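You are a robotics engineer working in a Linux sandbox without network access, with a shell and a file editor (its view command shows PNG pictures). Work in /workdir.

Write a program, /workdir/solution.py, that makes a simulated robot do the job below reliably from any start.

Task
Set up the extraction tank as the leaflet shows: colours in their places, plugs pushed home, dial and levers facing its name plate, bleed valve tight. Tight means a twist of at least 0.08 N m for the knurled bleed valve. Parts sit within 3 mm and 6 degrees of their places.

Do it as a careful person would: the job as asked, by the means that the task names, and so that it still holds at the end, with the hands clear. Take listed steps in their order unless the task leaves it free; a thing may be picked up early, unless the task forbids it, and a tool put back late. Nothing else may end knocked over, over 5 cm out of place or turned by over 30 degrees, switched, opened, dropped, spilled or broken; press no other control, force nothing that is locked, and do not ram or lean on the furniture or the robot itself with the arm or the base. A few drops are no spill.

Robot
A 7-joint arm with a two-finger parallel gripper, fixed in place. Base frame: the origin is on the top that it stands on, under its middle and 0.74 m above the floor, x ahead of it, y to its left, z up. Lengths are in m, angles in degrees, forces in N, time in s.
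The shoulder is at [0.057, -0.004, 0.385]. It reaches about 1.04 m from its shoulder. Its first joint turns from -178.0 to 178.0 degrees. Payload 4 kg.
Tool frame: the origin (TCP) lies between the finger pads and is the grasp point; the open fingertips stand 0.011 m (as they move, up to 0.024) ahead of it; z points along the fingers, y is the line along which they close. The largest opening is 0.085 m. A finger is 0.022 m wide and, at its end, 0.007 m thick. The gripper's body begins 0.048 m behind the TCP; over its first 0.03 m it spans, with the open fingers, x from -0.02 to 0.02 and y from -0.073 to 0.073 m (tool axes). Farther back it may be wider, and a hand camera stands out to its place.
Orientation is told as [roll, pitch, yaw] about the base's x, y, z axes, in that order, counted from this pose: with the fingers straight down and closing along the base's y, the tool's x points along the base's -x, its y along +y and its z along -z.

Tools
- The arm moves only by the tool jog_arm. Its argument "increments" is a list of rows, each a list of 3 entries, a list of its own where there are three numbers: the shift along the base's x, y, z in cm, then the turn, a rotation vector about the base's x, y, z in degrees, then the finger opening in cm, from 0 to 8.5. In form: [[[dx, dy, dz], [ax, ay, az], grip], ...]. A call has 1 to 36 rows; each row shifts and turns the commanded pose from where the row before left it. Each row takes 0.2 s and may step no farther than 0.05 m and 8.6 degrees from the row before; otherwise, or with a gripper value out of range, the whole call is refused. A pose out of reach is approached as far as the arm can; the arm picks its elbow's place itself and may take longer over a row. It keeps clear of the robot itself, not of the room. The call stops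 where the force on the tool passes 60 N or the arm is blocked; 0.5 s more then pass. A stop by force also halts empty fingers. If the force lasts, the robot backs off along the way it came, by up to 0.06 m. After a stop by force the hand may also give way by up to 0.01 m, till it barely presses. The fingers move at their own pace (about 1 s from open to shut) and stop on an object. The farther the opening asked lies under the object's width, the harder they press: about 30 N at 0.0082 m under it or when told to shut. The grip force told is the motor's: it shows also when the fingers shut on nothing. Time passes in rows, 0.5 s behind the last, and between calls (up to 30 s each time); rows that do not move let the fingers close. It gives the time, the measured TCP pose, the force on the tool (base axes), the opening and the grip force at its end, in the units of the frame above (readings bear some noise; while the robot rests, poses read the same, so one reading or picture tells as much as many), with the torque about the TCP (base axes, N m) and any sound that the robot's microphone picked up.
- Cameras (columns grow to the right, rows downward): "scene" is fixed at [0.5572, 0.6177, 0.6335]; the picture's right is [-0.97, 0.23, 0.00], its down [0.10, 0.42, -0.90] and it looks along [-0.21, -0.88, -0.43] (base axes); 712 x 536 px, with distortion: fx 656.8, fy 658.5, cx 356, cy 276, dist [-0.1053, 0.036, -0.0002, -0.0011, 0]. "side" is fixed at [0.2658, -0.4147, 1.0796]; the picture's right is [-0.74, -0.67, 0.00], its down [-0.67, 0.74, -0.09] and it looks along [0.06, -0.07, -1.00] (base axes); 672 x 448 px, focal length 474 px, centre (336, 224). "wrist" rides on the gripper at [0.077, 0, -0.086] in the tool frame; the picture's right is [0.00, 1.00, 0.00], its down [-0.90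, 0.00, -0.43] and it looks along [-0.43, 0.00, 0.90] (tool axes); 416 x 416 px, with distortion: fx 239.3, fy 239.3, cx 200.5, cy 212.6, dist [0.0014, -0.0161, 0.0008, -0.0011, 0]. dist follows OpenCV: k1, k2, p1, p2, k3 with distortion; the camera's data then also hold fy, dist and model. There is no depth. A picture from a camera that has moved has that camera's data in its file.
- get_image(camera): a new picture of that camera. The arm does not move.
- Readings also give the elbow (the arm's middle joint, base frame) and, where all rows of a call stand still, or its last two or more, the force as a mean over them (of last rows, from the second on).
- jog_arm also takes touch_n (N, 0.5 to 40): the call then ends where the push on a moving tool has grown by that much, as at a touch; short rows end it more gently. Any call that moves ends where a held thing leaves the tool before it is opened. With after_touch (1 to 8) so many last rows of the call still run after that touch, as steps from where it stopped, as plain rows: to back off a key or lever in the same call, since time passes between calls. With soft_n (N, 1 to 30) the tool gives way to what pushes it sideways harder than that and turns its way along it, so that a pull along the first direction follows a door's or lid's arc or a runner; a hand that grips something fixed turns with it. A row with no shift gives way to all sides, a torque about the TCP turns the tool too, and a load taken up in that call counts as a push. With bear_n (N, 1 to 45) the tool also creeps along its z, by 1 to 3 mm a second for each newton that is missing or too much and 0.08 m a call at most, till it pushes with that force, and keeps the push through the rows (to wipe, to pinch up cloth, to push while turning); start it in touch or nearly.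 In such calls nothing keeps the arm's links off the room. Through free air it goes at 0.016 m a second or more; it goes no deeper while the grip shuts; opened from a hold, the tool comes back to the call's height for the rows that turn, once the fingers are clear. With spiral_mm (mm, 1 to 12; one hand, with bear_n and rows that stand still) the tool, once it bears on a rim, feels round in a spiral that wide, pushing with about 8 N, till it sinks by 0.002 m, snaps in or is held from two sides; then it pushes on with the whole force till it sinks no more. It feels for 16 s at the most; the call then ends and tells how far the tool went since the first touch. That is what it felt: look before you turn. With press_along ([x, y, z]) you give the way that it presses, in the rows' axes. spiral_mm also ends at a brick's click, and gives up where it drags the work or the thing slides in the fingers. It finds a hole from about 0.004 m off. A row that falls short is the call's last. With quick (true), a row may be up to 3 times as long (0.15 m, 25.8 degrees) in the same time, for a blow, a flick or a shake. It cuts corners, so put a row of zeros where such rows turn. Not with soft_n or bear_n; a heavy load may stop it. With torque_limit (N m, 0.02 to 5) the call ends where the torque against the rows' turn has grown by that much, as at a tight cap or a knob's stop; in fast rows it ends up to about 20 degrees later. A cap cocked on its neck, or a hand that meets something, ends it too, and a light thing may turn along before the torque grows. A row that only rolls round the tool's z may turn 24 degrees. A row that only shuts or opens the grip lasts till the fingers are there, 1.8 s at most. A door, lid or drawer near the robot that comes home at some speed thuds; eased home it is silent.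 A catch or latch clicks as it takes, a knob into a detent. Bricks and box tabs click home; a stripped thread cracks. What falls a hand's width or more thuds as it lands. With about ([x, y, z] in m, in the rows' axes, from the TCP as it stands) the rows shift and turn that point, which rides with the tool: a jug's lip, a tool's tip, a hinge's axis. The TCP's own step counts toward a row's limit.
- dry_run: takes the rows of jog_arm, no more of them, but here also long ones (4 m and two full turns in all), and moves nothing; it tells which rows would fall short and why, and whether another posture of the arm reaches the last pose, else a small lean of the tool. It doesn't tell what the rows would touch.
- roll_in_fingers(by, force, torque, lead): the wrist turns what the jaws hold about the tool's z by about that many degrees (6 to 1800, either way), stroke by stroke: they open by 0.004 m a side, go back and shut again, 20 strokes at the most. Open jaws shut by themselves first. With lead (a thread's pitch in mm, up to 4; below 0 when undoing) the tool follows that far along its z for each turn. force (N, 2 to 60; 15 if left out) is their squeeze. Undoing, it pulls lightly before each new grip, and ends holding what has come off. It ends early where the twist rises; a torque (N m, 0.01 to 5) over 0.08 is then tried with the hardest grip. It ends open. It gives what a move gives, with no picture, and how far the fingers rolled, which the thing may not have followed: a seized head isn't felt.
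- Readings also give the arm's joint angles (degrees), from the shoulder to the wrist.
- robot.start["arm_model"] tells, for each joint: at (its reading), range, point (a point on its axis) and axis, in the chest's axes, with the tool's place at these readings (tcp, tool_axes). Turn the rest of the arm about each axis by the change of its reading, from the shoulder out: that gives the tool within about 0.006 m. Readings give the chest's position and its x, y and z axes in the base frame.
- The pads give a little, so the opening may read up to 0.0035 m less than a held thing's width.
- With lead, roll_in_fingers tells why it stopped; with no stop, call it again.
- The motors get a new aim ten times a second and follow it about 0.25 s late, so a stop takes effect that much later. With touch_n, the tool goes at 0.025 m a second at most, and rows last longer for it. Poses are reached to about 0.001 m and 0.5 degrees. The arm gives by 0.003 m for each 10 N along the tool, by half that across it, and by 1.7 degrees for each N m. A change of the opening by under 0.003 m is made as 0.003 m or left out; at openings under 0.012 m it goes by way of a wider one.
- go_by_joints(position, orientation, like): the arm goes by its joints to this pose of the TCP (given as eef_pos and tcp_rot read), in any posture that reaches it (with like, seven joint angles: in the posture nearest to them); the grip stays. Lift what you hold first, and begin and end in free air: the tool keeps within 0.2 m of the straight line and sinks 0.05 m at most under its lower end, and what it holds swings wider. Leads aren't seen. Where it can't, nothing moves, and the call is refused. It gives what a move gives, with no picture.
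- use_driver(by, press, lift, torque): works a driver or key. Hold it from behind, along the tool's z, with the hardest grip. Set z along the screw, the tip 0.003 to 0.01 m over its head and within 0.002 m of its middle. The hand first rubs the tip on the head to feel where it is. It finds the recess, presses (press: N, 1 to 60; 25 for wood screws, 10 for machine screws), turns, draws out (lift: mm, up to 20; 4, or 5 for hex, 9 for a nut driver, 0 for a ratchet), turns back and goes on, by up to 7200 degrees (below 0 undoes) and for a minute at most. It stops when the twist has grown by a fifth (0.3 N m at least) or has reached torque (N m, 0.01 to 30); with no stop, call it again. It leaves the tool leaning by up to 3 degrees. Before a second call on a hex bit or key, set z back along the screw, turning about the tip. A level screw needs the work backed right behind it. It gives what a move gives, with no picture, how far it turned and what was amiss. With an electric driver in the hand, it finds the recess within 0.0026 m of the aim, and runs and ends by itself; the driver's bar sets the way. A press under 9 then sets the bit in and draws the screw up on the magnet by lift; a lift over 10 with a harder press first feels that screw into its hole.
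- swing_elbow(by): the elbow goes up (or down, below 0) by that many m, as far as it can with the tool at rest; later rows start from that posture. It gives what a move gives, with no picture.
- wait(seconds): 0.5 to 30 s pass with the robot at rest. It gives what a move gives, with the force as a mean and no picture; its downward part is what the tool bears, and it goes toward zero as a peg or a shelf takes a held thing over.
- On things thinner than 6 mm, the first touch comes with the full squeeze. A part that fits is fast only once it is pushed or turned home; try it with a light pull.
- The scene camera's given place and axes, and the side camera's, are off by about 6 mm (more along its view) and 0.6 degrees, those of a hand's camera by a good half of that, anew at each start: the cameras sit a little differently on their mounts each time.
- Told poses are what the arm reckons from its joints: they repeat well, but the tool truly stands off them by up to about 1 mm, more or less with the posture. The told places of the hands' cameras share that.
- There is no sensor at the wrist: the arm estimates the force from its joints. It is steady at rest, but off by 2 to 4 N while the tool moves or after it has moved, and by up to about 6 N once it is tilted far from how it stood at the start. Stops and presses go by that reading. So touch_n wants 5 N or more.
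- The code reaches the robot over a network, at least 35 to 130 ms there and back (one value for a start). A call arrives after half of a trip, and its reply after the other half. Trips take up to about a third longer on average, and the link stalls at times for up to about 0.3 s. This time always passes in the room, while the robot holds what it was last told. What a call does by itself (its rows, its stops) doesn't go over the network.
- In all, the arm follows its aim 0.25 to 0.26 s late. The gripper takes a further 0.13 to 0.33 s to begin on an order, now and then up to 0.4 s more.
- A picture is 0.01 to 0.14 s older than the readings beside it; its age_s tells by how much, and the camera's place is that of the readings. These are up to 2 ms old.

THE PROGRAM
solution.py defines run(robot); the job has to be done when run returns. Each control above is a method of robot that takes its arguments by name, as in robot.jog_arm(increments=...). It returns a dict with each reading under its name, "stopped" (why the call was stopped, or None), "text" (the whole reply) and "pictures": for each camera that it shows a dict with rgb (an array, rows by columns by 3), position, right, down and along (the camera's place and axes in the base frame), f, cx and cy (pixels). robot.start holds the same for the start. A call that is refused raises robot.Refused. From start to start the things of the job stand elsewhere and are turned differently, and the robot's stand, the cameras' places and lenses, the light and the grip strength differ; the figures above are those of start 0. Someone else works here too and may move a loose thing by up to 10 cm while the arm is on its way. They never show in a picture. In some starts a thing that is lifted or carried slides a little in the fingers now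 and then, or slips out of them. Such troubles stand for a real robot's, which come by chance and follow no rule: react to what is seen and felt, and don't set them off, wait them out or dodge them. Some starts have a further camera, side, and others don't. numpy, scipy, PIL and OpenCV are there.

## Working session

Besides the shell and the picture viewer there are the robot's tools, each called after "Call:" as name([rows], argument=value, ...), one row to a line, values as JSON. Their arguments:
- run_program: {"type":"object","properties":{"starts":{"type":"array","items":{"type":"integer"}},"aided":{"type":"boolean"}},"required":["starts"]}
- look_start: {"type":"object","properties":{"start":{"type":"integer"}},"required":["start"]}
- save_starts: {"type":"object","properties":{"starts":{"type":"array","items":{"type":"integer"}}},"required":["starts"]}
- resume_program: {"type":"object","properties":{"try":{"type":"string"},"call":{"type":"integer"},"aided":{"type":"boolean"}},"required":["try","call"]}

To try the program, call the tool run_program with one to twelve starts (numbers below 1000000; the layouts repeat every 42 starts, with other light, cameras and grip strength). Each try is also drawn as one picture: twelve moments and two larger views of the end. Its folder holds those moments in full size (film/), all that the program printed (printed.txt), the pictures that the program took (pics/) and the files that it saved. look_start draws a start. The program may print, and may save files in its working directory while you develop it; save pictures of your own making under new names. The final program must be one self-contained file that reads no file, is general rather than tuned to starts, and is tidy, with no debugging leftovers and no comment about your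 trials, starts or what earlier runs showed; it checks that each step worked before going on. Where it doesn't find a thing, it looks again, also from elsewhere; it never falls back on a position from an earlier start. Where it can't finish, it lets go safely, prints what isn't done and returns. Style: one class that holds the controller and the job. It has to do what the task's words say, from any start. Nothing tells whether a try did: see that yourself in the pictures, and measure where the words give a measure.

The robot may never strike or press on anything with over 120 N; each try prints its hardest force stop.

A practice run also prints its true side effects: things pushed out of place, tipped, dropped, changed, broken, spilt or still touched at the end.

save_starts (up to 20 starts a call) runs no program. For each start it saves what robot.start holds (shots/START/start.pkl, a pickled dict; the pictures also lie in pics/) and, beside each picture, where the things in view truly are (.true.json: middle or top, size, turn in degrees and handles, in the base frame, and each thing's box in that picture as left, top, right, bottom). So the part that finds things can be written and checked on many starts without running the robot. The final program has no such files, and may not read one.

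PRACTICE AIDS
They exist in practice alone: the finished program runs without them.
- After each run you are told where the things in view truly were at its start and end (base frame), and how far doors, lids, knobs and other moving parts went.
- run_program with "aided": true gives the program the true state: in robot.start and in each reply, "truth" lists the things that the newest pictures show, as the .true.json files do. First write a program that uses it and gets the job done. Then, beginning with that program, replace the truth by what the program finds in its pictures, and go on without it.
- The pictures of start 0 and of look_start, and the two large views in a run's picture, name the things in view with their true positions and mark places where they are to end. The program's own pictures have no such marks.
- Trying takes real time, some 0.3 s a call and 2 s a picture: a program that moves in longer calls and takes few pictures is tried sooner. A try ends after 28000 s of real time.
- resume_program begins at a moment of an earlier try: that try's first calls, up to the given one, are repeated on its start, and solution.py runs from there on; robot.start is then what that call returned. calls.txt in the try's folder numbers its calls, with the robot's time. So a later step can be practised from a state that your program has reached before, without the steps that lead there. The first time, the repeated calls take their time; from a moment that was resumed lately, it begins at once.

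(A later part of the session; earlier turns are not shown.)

```bash
cd /workdir; python dev/rep.py 024
```

```text
024_start1 53 calls 136s TypeError: <lambda>() got an unexpected keyword argument 'wary'
  Traceback (most recent call last):
  File "solution.py", line 2165, in guarded
  File "solution.py", line 2053, in work
  File "solution.py", line 2022, in assemble
  File "solution.py", line 2110, in g
  File "solution.py", line 1989, in install
  File "solution.py", line 1974, in advance
  File "solution.py", line 1909, in carry_out
  File "solution.py", line 2111, in g
  TypeError: <lambda>() got an unexpected keyword argument 'wary'
024_start3 74 calls 164s TypeError: <lambda>() got an unexpected keyword argument 'wary'
  Traceback (most recent call last):
  File "solution.py", line 2165, in guarded
  File "solution.py", line 2053, in work
  File "solution.py", line 2022, in assemble
  File "solution.py", line 2110, in g
  File "solution.py", line 1989, in install
  File "solution.py", line 1974, in advance
  File "solution.py", line 1909, in carry_out
  File "solution.py", line 2111, in g
  TypeError: <lambda>() got an unexpected keyword argument 'wary'
  rack@25: REFUSED_go_by_@39 LEFT@40 HUNT_rack@44
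024_start5 39 calls 123s TypeError: <lambda>() got an unexpected keyword argument 'wary'
  Traceback (most recent call last):
  File "solution.py", line 2165, in guarded
  File "solution.py", line 2053, in work
  File "solution.py", line 2022, in assemble
  File "solution.py", line 2110, in g
  File "solution.py", line 1989, in install
  File "solution.py", line 1974, in advance
  File "solution.py", line 1909, in carry_out
  File "solution.py", line 2111, in g
  TypeError: <lambda>() got an unexpected keyword argument 'wary'
  rack@25: TRAVEL_FAILED@39
024_start8 56 calls 162s TypeError: <lambda>() got an unexpected keyword argument 'wary'
  Traceback (most recent call last):
  File "solution.py", line 2165, in guarded
  File "solution.py", line 2053, in work
  File "solution.py", line 2022, in assemble
  File "solution.py", line 2110, in g
  File "solution.py", line 1989, in install
  File "solution.py", line 1974, in advance
  File "solution.py", line 1909, in carry_out
  File "solution.py", line 2111, in g
  TypeError: <lambda>() got an unexpected keyword argument 'wary'
024_start13 69 calls 156s TypeError: <lambda>() got an unexpected keyword argument 'wary'
  Traceback (most recent call last):
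  File "solution.py", line 2165, in guarded
  File "solution.py", line 2053, in work
  File "solution.py", line 2022, in assemble
  File "solution.py", line 2110, in g
  File "solution.py", line 1989, in install
  File "solution.py", line 1974, in advance
  File "solution.py", line 1909, in carry_out
  File "solution.py", line 2111, in g
  TypeError: <lambda>() got an unexpected keyword argument 'wary'
  rack@28: REFUSED_go_by_@42 REFUSED_go_by_@50
024_start17 88 calls 223s TypeError: <lambda>() got an unexpected keyword argument 'wary'
  Traceback (most recent call last):
  File "solution.py", line 2165, in guarded
  File "solution.py", line 2053, in work
  File "solution.py", line 2022, in assemble
  File "solution.py", line 2110, in g
  File "solution.py", line 1989, in install
  File "solution.py", line 1974, in advance
  File "solution.py", line 1909, in carry_out
  File "solution.py", line 2111, in g
  TypeError: <lambda>() got an unexpected keyword argument 'wary'
  rack@26: HUNT_rack@38 shove_True@38 HUNT_rack@56 shove_True@56
024_start21 50 calls 154s TypeError: <lambda>() got an unexpected keyword argument 'wary'
  Traceback (most recent call last):
  File "solution.py", line 2165, in guarded
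  File "solution.py", line 2053, in work
  File "solution.py", line 2022, in assemble
  File "solution.py", line 2110, in g
  File "solution.py", line 1989, in install
  File "solution.py", line 1974, in advance
  File "solution.py", line 1909, in carry_out
  File "solution.py", line 2111, in g
  TypeError: <lambda>() got an unexpected keyword argument 'wary'
024_start27 53 calls 168s TypeError: <lambda>() got an unexpected keyword argument 'wary'
  Traceback (most recent call last):
  File "solution.py", line 2165, in guarded
  File "solution.py", line 2053, in work
  File "solution.py", line 2022, in assemble
  File "solution.py", line 2110, in g
  File "solution.py", line 1989, in install
  File "solution.py", line 1974, in advance
  File "solution.py", line 1909, in carry_out
  File "solution.py", line 2111, in g
  TypeError: <lambda>() got an unexpected keyword argument 'wary'
024_start34 109 calls 289s TypeError: <lambda>() got an unexpected keyword argument 'wary'
  survey: HUNT_tank@1
  Traceback (most recent call last):
  File "solution.py", line 2165, in guarded
  File "solution.py", line 2053, in work
  File "solution.py", line 2022, in assemble
  File "solution.py", line 2110, in g
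  File "solution.py", line 1989, in install
  File "solution.py", line 1974, in advance
  File "solution.py", line 1909, in carry_out
  File "solution.py", line 2111, in g
  TypeError: <lambda>() got an unexpected keyword argument 'wary'
  rack@49: HUNT_rack@61 shove_True@61 REFUSED_go_by_@80
024_start36 55 calls 143s TypeError: <lambda>() got an unexpected keyword argument 'wary'
  Traceback (most recent call last):
  File "solution.py", line 2165, in guarded
  File "solution.py", line 2053, in work
  File "solution.py", line 2022, in assemble
  File "solution.py", line 2110, in g
  File "solution.py", line 1989, in install
  File "solution.py", line 1974, in advance
  File "solution.py", line 1909, in carry_out
  File "solution.py", line 2111, in g
  TypeError: <lambda>() got an unexpected keyword argument 'wary'
  rack@30: slid5/4(e0)@47
```

```bash
cd /workdir; ls; wc -l src/*.py dev/spy.py; cat dev/spy.py; cat dev/mk.sh
```

```text
dev
pics
runs
shots
solution.py
src
src_013
src_014
src_016
start0
viz
   106 src/a_geom.py
   187 src/a_shape.py
    54 src/b_cam.py
   160 src/b_fit.py
   245 src/b_search.py
   130 src/c_kin.py
   137 src/c_parts.py
   199 src/c_plan.py
   165 src/d_motion.py
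   288 src/e_see.py
   388 src/f_job.py
   110 dev/spy.py
  2169 total


import pickle,time,traceback,os
np.set_printoptions(precision=1,suppress=True,linewidth=200)
import re
def brief(t):
    t=re.sub(r'; the commanded pose (is now the measured one|now lies on the row.s line, as far along as the tool got)','',t)
    for a,b in (('the force on the tool changed by as much as was asked','TOUCH'),('it sank and bears again, or is held from two sides','SANK'),('the tool went since the first touch','went'),('stopped in row','stop'),('mean force','mF')): t=t.replace(a,b)
    return t[:300]
class Spy:
    def __init__(s,r,n=0): s.r=r; s.start=r.start; s.Refused=r.Refused; s.n=n; s.log=open('log.txt','w'); s.last=r.start; s.truth=[]; s.job=None; os.makedirs('v',exist_ok=True)
    def say(s,*a): print(*a,file=s.log,flush=True)
    def __getattr__(s,n):
        def f(**kw):
            try: r=getattr(s.r,n)(**kw)
            except s.Refused as e: s.say('REFUSED',n,e); raise
            s.n+=1
            if r.get('truth'): s.truth=r['truth']
            if 'eef_pos' in r:
                s.last=r
                if n!='go_by_joints' or r['stopped']:
                    o=' '.join('%s=%s'%(k[:5],v) for k,v in kw.items() if k not in('increments','press_along','position','orientation','like'))
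                    d=np.sum([q[0] for q in kw['increments']],0)*10 if 'increments' in kw else ''
                    extra=[l for l in r['text'].split('\n') if not l.startswith(('clock','eef_pos','tcp_rot','wrist_','width','grip_f','joint','elbow','chest','truth'))]
                    s.say('    %d %.0fs'%(s.n,r['clock']),n[:4],d,o or '','p',np.array(r['eef_pos'])*1000,'F',np.array(r['wrist_force']),'M',np.array(r['wrist_torque'])*100,'w%.1f g%.0f'%(r['width']*1000,r['grip_force']),brief(' '.join(extra)))
            if n=='roll_in_fingers': s.say('    ROLL',{k:v for k,v in r.items() if k not in ('pictures','text','truth','joint angles','elbow','chest position','chest axes')})
            if n=='get_image':
                pickle.dump(dict(pic=r['pictures'][kw['camera']],truth=r.get('truth'),state=snapshot(s.job,True)),open('v/%04d.pkl'%s.n,'wb'))
            return r
        return f
def snapshot(j,light=False):
    return dict(things={n:(t.T,t.in_hand,t.merit) for n,t in j.things.items()},mount=j.mount,camera_offsets=list(j.camera_offsets),cast=j.cast,top=None if light else j.top,assembly=[t.name for t in j.assembly],held=j.held and j.held.name,opening=j.opening,aim=j.aim,tool=j.tool,width=j.width,joints=j.joints,arm=j.arm,fast=[n for n,t in j.things.items() if t.fast],extra={},grip=j.held and (j.held.imprint and dict(points=j.held.imprint.points,tangents=j.held.imprint.tangents),j.held.hung))
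def restore(j,d):
    j.things={n:make_thing({**BODIES,'stand':STAND,'wall':WALL,'unseen':UNSEEN}[n],T,n) for n,(T,h,m) in d['things'].items()}
    for n,(T,h,m) in d['things'].items(): j.things[n].in_hand=h; j.things[n].merit=m
    for n in d.get('fast',()): j.things[n].fast=True
    j.assembly=[j.things[n] for n in d['assembly']]; j.held=d['held'] and j.things[d['held']]
    for k in ('mount','camera_offsets','cast','top','opening','aim'): setattr(j,k,d[k])
    if d.get('grip') and d['grip'][0]: j.held.imprint=SimpleNamespace(**{**vars(j.held.body),**d['grip'][0],'boxes':[],'rods':[]}); j.held.hung=d['grip'][1]
TRUE={'board':'cartridge board','tank':'extraction tank','lid':'teal tank lid','rack':'white tube rack','gauge':'vacuum gauge','valve':'knurled bleed valve'}
def true_error(spy,t):
    w=t.name.split(); key=TRUE.get(t.name) or ('white stopcock' if w[0]=='stopcock' else w[0]+(' collection tube' if w[-1]=='tube' else ' sorbent cartridge'))
    c=[q for q in spy.truth if q['name']==key]
    if not c: return ''
    mid=spot(t.T,(t.body.corners.min(0)+t.body.corners.max(0))/2); q=min(c,key=lambda q:np.linalg.norm(mid-q['centre']))
    return 'err %s tilt %.0f/%s yaw %.1f/%s'%((mid-q['centre'])*1000,between(t.T[:3,2],EZ),q['tilt'],heading(t.T[:3,0]),q['yaw'])
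def traced(name,before=None,after=None):
    f=getattr(TankJob,name)
    def g(j,*a,**k):
        if before: before(j,*a,**k)
        r=f(j,*a,**k)
        if after: after(j,r,*a,**k)
        return r
    setattr(TankJob,name,g)
def snap(j,tag):
    j.robot.say('SNAP',j.robot.n,tag,'cpu %.0f'%time.process_time()); pickle.dump(snapshot(j),open('v/s%04d.pkl'%j.robot.n,'wb'))
def describe(j,m,t,*a):
    if m is None: return j.robot.say(' choose none')
    t=m.thing; a=t.T@m.grip; b=goals_of(m.site)[m.goal]@m.grip
    j.robot.say(' choose',t.name,'flat'*m.hold.flat,'->',m.site.base.name if m.site.base else 'ground','cost %.1f w%.1f pick%.0f place%.0f cam%s'%(m.cost,m.hold.width/MM,between(a[:3,2],-EZ),between(b[:3,2],-EZ),'+' if b[2,0]>0 else '-'),'tip',spot(m.grip,[0,0,finger_reach(m.hold.width)])/MM)
traced('search',after=lambda j,r,n,v,*a,**k:j.robot.say('  search',j.robot.n,n,len(v),r,'%.2f'%j.things[n].merit if r else '',true_error(j.robot,j.things[n]) if r else ''))
traced('confirm',after=lambda j,r,t,v:j.robot.say('  confirm',j.robot.n,t.name,len(v),r,'%.2f'%t.merit,true_error(j.robot,t)))
traced('calibrate_on_board',after=lambda j,r,v:j.robot.say('  mount',(inverse(CAMERA)@j.mount)[:3,3]/MM,rotvec((inverse(CAMERA)@j.mount)[:3,:3]).round(2).tolist(),len(r),true_error(j.robot,j.things['board'])))
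traced('look_at',after=lambda j,r,*a,**k:r or j.robot.say('  LOOK FAILED',a[:2]))
traced('travel',after=lambda j,r,*a,**k:r or j.robot.say('  TRAVEL FAILED'))
traced('look_closely',before=lambda j,t:snap(j,'locate '+t.name))
traced('hunt',before=lambda j,n:j.robot.say(' HUNT',n))
traced('choose',after=describe)
traced('grasp',after=lambda j,r,*a:j.robot.say(' take',r))
traced('shove',before=lambda j,t:snap(j,'shove'),after=lambda j,r,*a:j.robot.say(' shove',r))
traced('sits_at',after=lambda j,r,t,s:j.robot.say(' sits_at',t.name,r,'%.2f'%t.merit,true_error(j.robot,t),'yaw off %.1f'%wrap(heading(t.T[:3,0])-heading(goals_of(s)[0,:3,0]))))
traced('lower',before=lambda j,m:(snap(j,'lower'),j.robot.say('  goal',j.tool_for(m)[:3,3]/MM),pickle.dump((m.grip,m.hold,m.goal,m.site.frames,(m.site.depth,m.site.sinks),m.site.push,m.site.screwed,m.site.base and m.site.base.name),open('v/m%04d.pkl'%j.robot.n,'wb'))))
traced('touch_down',after=lambda j,r,*a:j.robot.say('  peck %.1f'%(r/MM)))
traced('drag',before=lambda j,t,c:j.robot.say(' DRAG',t.name,rotvec(c[:3,:3]),(spot(c,t.T[:3,3])-t.T[:3,3])/MM))
traced('memorise_load',after=lambda j,r:j.robot.say('  grip',j.robot.n,len(j.held.imprint.points),true_error(j.robot,j.held)))
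traced('install',before=lambda j,n,s:snap(j,'install '+n))
traced('look_over',after=lambda j,r:(snap(j,'over'),j.robot.say('FINAL',final_errors(j))))
def final_errors(j):
    T={}
    for cam in ('scene',):
        for q in j.robot.truth+(j.robot.r.get_image(camera=cam).get('truth') or []): T[q['name'],tuple(np.round(q['centre'],2))]=q
    T=list(T.values()); tk=[q for q in T if q['name']=='extraction tank']
    if not tk: return ''
    out=[]; tk=tk[0]; F=frame(turn(EZ,tk['yaw']),[*tk['centre'][:2],0]); F=F@frame(turn(EZ,180*(F[:3,0]@j.things['tank'].T[:3,0]<0))); L=F@frame(p=[0,0,.065])
    for n,s in j.sites().items():
        t=j.things[n]; w=n.split(); key=TRUE.get(n) or ('white stopcock' if w[0]=='stopcock' else w[0]+(' collection tube' if w[-1]=='tube' else ' sorbent cartridge'))
        G={'tank':F,'rack':F@frame(p=[0,0,.01]),'lid':L}[s.base.name]@s.frames[0]; mid=spot(G,(t.body.corners.min(0)+t.body.corners.max(0))/2); c=[q for q in T if q['name']==key]
        if not c: continue
        q=min(c,key=lambda q:np.linalg.norm(mid-q['centre'])); a=0 if t.body.round else wrap(q['yaw']-heading(F[:3,0])); a=(a+90)%180-90 if n=='rack' else a
        out.append('%s %.1f/%d'%(w[0][0]+w[-1][:2],np.linalg.norm(mid-q['centre'])/MM,round(a))+('t%d'%q['tilt'] if q['tilt']>1 else ''))
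    return ' '.join(out)
traced('put',after=lambda j,r,*a:j.robot.say(' put',r))
def b5(j,t,v): j._t=t.T
traced('touch_up',before=b5,after=lambda j,r,t,v:j.robot.say('  touch_up',t.name,(t.T-j._t)[:2,3]/MM,'sup %.2f'%support(t,v,j.besides(t)),true_error(j.robot,t)))
def b4(j): j._h=j.held.in_hand
traced('check_load',before=b4,after=lambda j,r:j.robot.say('  load',j.robot.n,'%.2f'%j.held.merit,'slid',(spot(j.held.in_hand,j.held.body.middle)-spot(j._h,j.held.body.middle))/MM,rotvec(j.held.in_hand[:3,:3]@j._h[:3,:3].T),true_error(j.robot,j.held)))
def resumed(robot,run,call):
    spy=Spy(robot,call); arm=pickle.load(open('/workdir/runs/%s/v/s%04d.pkl'%(run,call),'rb'))
    robot.start.setdefault('arm_model',None)
    j=TankJob.__new__(TankJob); j.robot=spy; spy.job=j; j.arm=arm['arm']; j.chance=np.random.default_rng(0); restore(j,arm); j.dead_ends=[]; j.set_aside=[]; j.laid=False; j.force=0; j.close_views=[]; j.tool,j.width,j.joints=arm['tool'],arm['width'],arm['joints']
    m=None; p='/workdir/runs/%s/v/m%04d.pkl'%(run,call)
    if os.path.exists(p):
        g,w,goal,fr,depth,push,screwed,base=pickle.load(open(p,'rb')); j.held.hold=w; m=SimpleNamespace(grip=g,hold=w,goal=goal,site=make_site(base and j.things[base],fr,*depth,0,push,screwed))
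    return j,m
def guarded(j,f):
    try: f()
    except Exception: j.robot.say(traceback.format_exc()); print(traceback.format_exc().strip().split('\n')[-1][-100:])
    snap(j,'end')
def run(robot):
    spy=Spy(robot); j=spy.job=TankJob(spy); guarded(j,j.work)
#!/bin/bash
cd /workdir; cat src/*.py dev/spy.py $@ > solution.py; python -c "import ast;ast.parse(open('solution.py').read())" && python -m pyflakes solution.py 2>/dev/null | grep -v "imported\|redefinition"; true
```

```bash
cd /workdir; cat src/f_job.py
```

```text
    # ------------------------------------------------------------ choosing moves

    def ground_for(self, thing):
        """Bare places on the table, in easy reach, where a thing may lie as it does."""
        axis, body = thing.T[:3, 2], thing.body
        rest = from_rotvec(swing(axis, axis * [1, 1, 0] if body.small else EZ)) @ thing.T[:3, :3]
        if thing is self.held and body.small:
            rests = turn(EY, np.arange(-45, 46, 5)) @ DOWN @ thing.in_hand[:3, :3]
            rest = rests[np.abs(rests[:, 2, 2]).argmin()]
        points = (body.points[::max(1, len(body.points) // 80)] - body.middle) @ rest.T
        steps = np.arange(-0.7, 0.71, 0.02)
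        places = field(steps, steps, 0.5 * MM + (-points[:, 2].min() if body.small else body.middle[2]))
        places = places[(np.abs(np.linalg.norm(places, axis=1) - 0.53) < 0.15) & (bare_round(self.top, places) > 0.04)]
        poses = frame(turn(EZ, np.arange(0, 360, 20)), places[:, None]).reshape(-1, 4, 4)
        spare = bare_round(self.top, carry(poses, points)).min(1)
        poses, spare = poses[spare > 0.01], spare[spare > 0.01]
        spare = np.minimum(spare, clearance(placed(np.c_[points, 0 * points[:, 0]], poses), self.besides(thing), False))
        costs = 30 * np.linalg.norm(poses[:, :3, 3] - middle_of(thing), axis=1) + 500 * np.maximum(0.03 - spare, 0)
        best = spread_out(np.c_[poses[:, :2, 3], 0.1 * poses[:, :2, 0]], -costs - 999 * (spare < 0.01), 0.03, 80)
        poses, costs = poses[best] @ frame(rest, -rest @ body.middle), costs[best]
        for k, T in enumerate(poses):
            length = T[:3, 2 if body.small else 0]
            picks = frame(axes(-EZ - length * body.small, np.array([length, -length])), spot(T, body.middle) + 0.01 * EZ)
            room = clearance(placed(hand_balls(0.05), picks), self.besides(thing), False)
            costs[k] += min(min(2 * self.strain(pick) + 1000 * max(0.02 - r, 0), 30) for pick, r in zip(picks, room))
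        return make_site(None, poses, costs=costs - costs.min(initial=999))

    def berths_for(self, thing):
        """The board's free holes in which a small thing can stand, away from where it is."""
        board, depth = self.things["board"], (thing.body.berth_depth - 4) * MM
        taken = [other.T[:3, 3] for other in self.loose() if stands(other)]
        holes = [h for radius in thing.body.berths for h in holes_for(board, radius * MM)
                 if all(np.linalg.norm((place - spot(board.T, h[:3, 3]))[:2]) > 0.008 for place in taken)]
        return make_site(board, shifted(all_round(holes, 20), 4 * MM * EZ), depth, depth / 2) if holes else None

    def choose(self, thing, site, fresh):
        """The next move: a thing to its site, to a hole of the board or to a better place, or a neighbour out of its way."""
        upright = thing.body.small and stands(thing) and not self.held
        berths = self.berths_for(thing) if thing.body.small and not (upright and site) else None
        ground = self.ground_for(thing) if self.held or fresh and not upright else None
        easy, hard = ((site, 30), (berths, 42), (ground, 45)), ((site, 60), (berths, 80), (ground, 80), (site, 90))

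        def first(options, others):
            moves = (place and best_move(self.arm, thing, place, others, worst, self.strain) for place, worst in options)
            return next(filter(None, moves), None)

        others = self.besides(thing)
        move = first(easy, others)
        if move or self.held or not site:
            return move or first(hard, others)
        near = sorted((t for t in self.loose() if t is not thing and t.name not in self.set_aside and apart(t, thing) < 0.03),
                      key=lambda t: apart(t, thing))
        for options in (easy, hard):
            move = options is hard and first(hard, others)
            if move:
                return move
            for group in [[t] for t in near] + [near] * (len(near) > 1):
                if first(options, [other for other in others if not any(other is t for t in group)]):
                    move = next(filter(None, (self.choose(t, None, True) for t in group)), None)
                    if move:
                        return move
        return None

    # ------------------------------------------------------------ taking and placing

    def come_over(self, T, up=EZ):
        """Takes the open hand to a little above a pose; tells whether it got there."""
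        aboves = shifted(T, np.array([0.05, 0.065, 0.08, 0.1, 0.12])[:, None] * up)
        clear = hand_room(aboves, WIDE, self.obstacles()) > 0.012
        if clear.any() and self.travel(aboves[clear][0]):
            return True
        self.dead_ends.append(T)
        return False

    def shove(self, thing):
        """Turns a large thing that no grip reaches with the shut fingers; tells whether there was a way."""
        shove = best_shove(self.arm, thing, self.besides(thing), self.strain)
        if shove and self.come_over(shove[0]) and self.touch_up(thing, [self.shoot()]):
            start, stroke = shove
            self.set_opening(0)
            self.line(shifted(start, 0.015 * EZ))
            if not self.line(start, 2.5 * MM, touch_n=10)["stopped"]:
                self.line(shifted(start, stroke), 4 * MM, touch_n=20)
            self.line(shifted(self.aim, 0.05 * EZ - 0.1 * stroke))
            self.set_opening(WIDE)
            self.hunt(thing.name)
        return bool(shove)

    def grasp(self, move):
        """Shuts the fingers on a thing, and tells whether they have it."""
        thing, hold = move.thing, move.hold
        up = thing.T[:3, 2] if stands(thing) else EZ
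        if not self.come_over(thing.T @ move.grip, up):
            return False
        before, view = middle_of(thing), self.shoot()
        there = merit(thing, [view], self.besides(thing)) > 0.5 * thing.merit and self.confirm(thing, self.close_views + [view])
        if not there or np.linalg.norm(middle_of(thing) - before) > (3 if thing.body.small else 6) * MM:
            return False
        pick = thing.T @ move.grip
        if hold.flat:
            pick = frame(axes(pick[:3, 2], np.cross(pick[:3, 1] * [1, 1, 0], pick[:3, 2])), pick[:3, 3] - 3 * MM * EZ)
        pick = shifted(above_table(pick, hold.width), -hold.flat * MM * EZ)
        self.set_opening(hold.width + 2 * GAP)
        self.line(shifted(pick, 0.015 * up))
        self.line(pick, 2.5 * MM, touch_n=10)
        arrived = gap(self.tool, pick)[0] < 3.5 * MM
        if arrived:
            self.set_opening(hold.width - 0.009)
        if not (arrived and -4 * MM < self.width - hold.width < 2 * MM):
            self.dead_ends.append(pick)
            self.let_go(hold.width, up)
            return False
        self.held, thing.hold = thing, hold
        thing.in_hand = inverse(self.tool) @ thing.T
        thing.in_hand[1] = inverse(move.grip)[1]
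        thing.in_hand[:3, :3] = Rotation.from_matrix(thing.in_hand[:3, :3]).as_matrix()
        self.memorise_load()
        return True

    def lift(self):
        """Draws the held thing off its place."""
        up = self.held.T[:3, 2] if stands(self.held) else EZ
        self.line(shifted(self.aim, 0.012 * up), 3 * MM)
        self.line(shifted(self.aim, 0.023 * up))

    def let_go(self, width, up=EZ):
        """Opens the fingers and draws them off."""
        if self.held:
            self.held.in_hand, self.held = None, None
        self.set_opening(max(width, self.width) + 2 * GAP - MM)
        self.line(shifted(self.aim, 0.01 * up), 5 * MM)
        self.line(shifted(self.aim, 0.04 * up))
        self.set_opening(WIDE)

    def tool_for(self, move):
        """The tool's pose that has the held thing at its goal."""
        return goals_of(move.site)[move.goal] @ inverse(self.held.in_hand)

    def base_in_place(self, move):
        """Carries the load high over the assembly to where its base shows, and tells whether that is still there."""
        self.line(self.aloft(self.aim))
        above = self.aloft(self.tool_for(move))
        if not self.held.body.small:
            above = min((shifted(above, aside * above[:3, 1] + 0.02 * EZ) for aside in (-0.09, 0.09)), key=self.strain)
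        return self.travel(above) and self.touch_up(move.site.base, [self.shoot()])

    def put(self, move, wary=False):
        """Takes the held thing to its goal and lets go of it there; tells whether it got there.

        If wary, it turns back where the goal's base doesn't show in its place.
        """
        site = move.site
        if self.is_fitted(site.base) and not self.base_in_place(move) and wary:
            return False
        if not self.travel(shifted(self.tool_for(move), (site.depth + 0.02) * EZ)):
            self.dead_ends.append(self.tool_for(move))
            return False
        view = self.check_load()
        if site.base and self.held.body.small and not self.touch_up(site.base, [view]) and wary:
            return False
        if self.lower(move):
            self.let_go(move.hold.width)
            return True
        self.rise_over(self.tool_for(move), site.depth + 0.02)
        self.check_load()
        return False

    def rise_over(self, T, height):
        """Goes straight up, if the tool is less than so high above a pose."""
        rise = T[2, 3] + height - self.aim[2, 3]
        if rise > 3 * MM:
            self.line(shifted(self.aim, rise * EZ), 6 * MM)

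    def touch_down(self, T, depth):
        """Comes down to a pose in a hole so deep, making up for the arm's lag; the result is the height of the touch."""
        self.rise_over(T, depth + 0.02)
        self.line(shifted(T, (depth + 0.016) * EZ), 0.01)
        T = shifted(T, (T - self.tool)[:3, 3] * [1, 1, 0])
        self.line(shifted(T, (depth + 0.014) * EZ))
        self.line(shifted(T, -2 * MM * EZ), 2 * MM, touch_n=8)
        return self.tool[2, 3] - T[2, 3]

    def push_home(self):
        """Pushes the held plug down in stages, keeping the hand on its line; tells whether it snapped in."""
        start = self.tool
        for _ in range(7):
            if self.held.fast or self.force > 33:
                break
            self.line(shifted(self.aim, (start - self.tool)[:3, 3] * [1, 1, 0] - 5 * MM * EZ), 2 * MM)
        self.line(self.tool, 6 * MM)
        return self.held.fast

    def find_hole(self, T, site):
        """Touches down at and round a pose till the held thing sinks in, and a plug goes home; tells whether it did."""
        heights, rim = [], site.depth
        for offset in PECKS:
            heights.append(self.touch_down(shifted(T, offset), site.depth))
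            inside, deepest = max([rim] + heights * self.held.body.small) - site.sinks, np.argmin(heights)
            if heights[deepest] < min(inside, heights[-1]):
                heights[deepest] = self.touch_down(shifted(T, PECKS[deepest]), site.depth)
            if self.held.fast or heights[deepest] < inside:
                if not site.push or self.push_home():
                    return True
                rim = heights[deepest]
                heights = [min(height, rim) for height in heights]
        return False

    def lower(self, move):
        """Lowers the held thing into its place by feel, and makes it fast there; tells whether that worked."""
        site, T = move.site, self.tool_for(move)
        if site.base is None:
            if self.touch_down(T, 0) > 3 * MM:
                self.line(shifted(T, -2 * MM * EZ), 2 * MM, touch_n=8)
        elif not self.find_hole(T, site):
            return False
        if site.screwed:
            self.screw_in()
        return True

    def screw_in(self):
        """Turns the held thing down its thread till it is tight."""
        thing = self.held
        thing.in_hand, self.held = None, None
        for _ in range(5):
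            self.aim = None
            reply = self.note(self.robot.roll_in_fingers(by=1800, force=15, torque=0.12, lead=1))
            thing.fast = bool(reply["stopped"]) or reply["fingers rolled"] < 200
            if thing.fast:
                break

    def carry_out(self, move):
        """Makes a move, trying again while the thing is in the hand; the move that was made is the result, if any."""
        thing = move.thing
        if not self.grasp(move):
            return None
        self.lift()
        for misses in range(6):
            if self.put(move, wary=not misses):
                return move
            if move.site.base is not None:
                self.locate(move.site.base.name)
            move = self.choose(thing, move.site if misses < 3 and move.site.base else None, False)
            if move is None:
                break
        raise Stuck(f"can't put the {thing.name} down")

    def drag(self, thing, change):
        """Grips a thing that is in its place and moves it a little without lifting it; tells whether there was a grip."""
        move = best_move(self.arm, thing, make_site(None, thing.T), self.besides(thing), 90, self.strain)
        if move and self.grasp(move):
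            old = thing.T
            self.line(change @ self.aim, 4 * MM)
            self.let_go(move.hold.width)
            self.follow(thing, old)
        return bool(move)

    def draw_nearer(self, site):
        """Slides the assembly by its lid till the hand can stand straight over a site; tells whether that was wanted."""
        tank, over = self.things["tank"], frame(DOWN, goals_of(site)[0, :3, 3] + 0.075 * EZ)
        far, bearing, _ = field(np.arange(0.01, 0.14, 0.005), np.arange(-60, 61, 10), 0).T
        shifts = far[:, None] * (turn(EZ, heading(self.arm.shoulder - over[:3, 3]) + bearing) @ EX)
        others = [other for other in self.obstacles() if not self.is_fitted(other)]
        room = clearance(placed(body_balls(TANK), shifted(tank.T, shifts)), others, False)
        costs = far + 10 * np.maximum(0.01 - room, 0) + 9 * ~in_reach(self.arm, shifted(over, shifts))
        return not in_reach(self.arm, over) and self.drag(self.locate("lid"), frame(p=shifts[costs.argmin()]))

    # ------------------------------------------------------------ the steps

    def sits_at(self, thing, site):
        """Whether the close views show a thing at a site, about as well as anywhere else."""
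        goals, others = goals_of(site), self.besides(thing)
        goal = goals[np.argmax(goals[:, :3, 0] @ thing.T[:3, 0])]
        trial = make_thing(thing.body, goal)
        fit(trial, self.close_views, others, [0.1, 0.1, 0.1, 0.1, 0.1, 3], (2, 2))
        score = merit(trial, self.close_views, others)
        if score > max(thing.merit - 0.12, 0.55):
            thing.T, thing.merit = trial.T, score
        turned = max(between(goal[:3, k], thing.T[:3, k]) for k in ([2] if thing.body.round else [0, 2]))
        return thing.merit > 0.55 and np.linalg.norm(spot(goal, thing.body.middle) - middle_of(thing)) < 3 * MM and turned < 5

    def is_home(self, name, site):
        """Looks for a thing, and tells whether it is at its site, and fast there if it has to be."""
        for _ in range(3):
            thing = self.things.get(name)
            seen = thing and self.look_closely(thing)
            if thing and np.linalg.norm(middle_of(thing) - spot(goals_of(site)[0], thing.body.middle)) < 0.03:
                self.touch_up(site.base, self.close_views)
                if self.sits_at(thing, site) or thing.fast:
                    return thing.fast or not (site.push or site.screwed)
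            if seen:
                return False
            self.hunt(name)
        raise Stuck(f"can't make out the {name}")

    def advance(self, thing, site):
        """Does the next thing that brings a part nearer to its site; tells whether there was anything to do."""
        move = self.choose(thing, site, not self.laid) or self.laid and self.choose(thing, site, True)
        if site.screwed and not (move and move.site is site) and self.draw_nearer(site):
            return True
        if not move:
            return not thing.body.small and self.shove(thing)
        if move.thing is thing:
            move = self.carry_out(move)
            self.laid = move.site.base is None if move else self.laid
        else:
            self.set_aside.append(move.thing.name)
            move = self.choose(self.locate(move.thing.name), None, True)
            if move and self.carry_out(move):
                self.locate(move.thing.name)
        return True

    def install(self, name, site):
        """Brings a thing to its site, and sees that it is there and faces the right way."""
        self.laid, self.set_aside, turns = False, [], 0
        for _ in range(14):
            try:
                if not self.is_home(name, site):
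                    if self.advance(self.things[name], site):
                        continue
                    break
                thing, turns = self.things[name], turns + 1
                askew = wrap(heading(goals_of(site)[0, :3, 0]) - heading(thing.T[:3, 0]))
                about = frame(turn(EZ, askew), thing.T[:3, 3]) @ frame(p=-thing.T[:3, 3])
                if thing.body.round or not site.push or abs(askew) < 3.5 or turns > 2 or not self.drag(thing, about):
                    return
            except Slipped:
                thing = self.held
                self.let_go(thing.hold.width)
                self.hunt(thing.name)
        raise Stuck(f"the {name} isn't in its place")

    def sites(self):
        """The steps of the leaflet: each part with its site."""
        def at(*place):
            return frame(p=np.array(place) * MM)

        tank, rack, lid = (self.things[name] for name in ("tank", "rack", "lid"))
        return {
            "rack": make_site(tank, all_round(at(0, 0, 10), 180), 0.062, 0.049),
            **{f"{c} tube": make_site(rack, all_round(at(x, 0, 4)), 0.026, 0.013) for c, x in zip(COLOURS, ROW)},
            "lid": make_site(tank, at(0, 0, 65), 0.008, 0.004),
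            "gauge": make_site(lid, at(-66, 33, 19.7), 0.0105, 0.004, push=True),
            "valve": make_site(lid, all_round(at(66, 33, 20)), 0.01, 0.0035, screwed=True),
            **{f"stopcock {k + 1}": make_site(lid, at(x, 0, 21), 0.009, 0.0018, push=True) for k, x in enumerate(ROW)},
            **{f"{c} cartridge": make_site(lid, all_round(at(x, 0, 47.5)), 0.009, 0.0026, push=True) for c, x in zip(COLOURS, ROW)}}

    def assemble(self):
        """Fits the parts in the leaflet's order."""
        tank = self.things["tank"]
        for name, site in self.sites().items():
            self.install(name, site)
            thing = self.things[name]
            self.assembly.append(thing)
            if thing.body.small:
                thing.T = goals_of(site)[0]
            else:
                yaw = heading(thing.T[:3, 0]) + 180 * (thing.T[:3, 0] @ tank.T[:3, 0] < 0)
                thing.T = frame(turn(EZ, yaw), [*thing.T[:2, 3], goals_of(site)[0, 2, 3]])

    def look_over(self):
        """Pictures the finished work, and sees that the parts on the lid are still there."""
        lid = self.locate("lid")
        views = self.close_views + self.look_at(middle_of(lid), 0.22, (35, 45), side=EZ - lid.T[:3, 1])
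        for thing in self.assembly:
            if thing.fast and merit(thing, views, self.besides(thing)) < 0.3:
                raise Stuck(f"the {thing.name} doesn't show in its place")

    def withdraw(self):
        """Sets down what is still held, and takes the hand up and clear."""
        with suppress(Slipped):
            move = self.held and self.choose(self.held, None, False)
            if self.held and not (move and self.put(move)):
                self.line(shifted(self.aim, -self.aim[2, 3] * EZ), 5 * MM, touch_n=8)
        if self.held:
            self.let_go(self.width)
        self.line(pulled_in(self.arm, shifted(self.aim, 0.08 * EZ)))

    def work(self):
        """Does the job, or prints what is left of it."""
        try:
            self.survey()
            self.assemble()
            self.look_over()
            print("The extraction tank is set up.")
        except (Stuck, self.robot.Refused) as trouble:
            left = [name for name in ("rack", "lid", *SMALL_THINGS) if not self.is_fitted(self.things.get(name))]
            print(f"Not done: {trouble}. Not fitted: {', '.join(left) or 'nothing'}.")
        self.withdraw()
```

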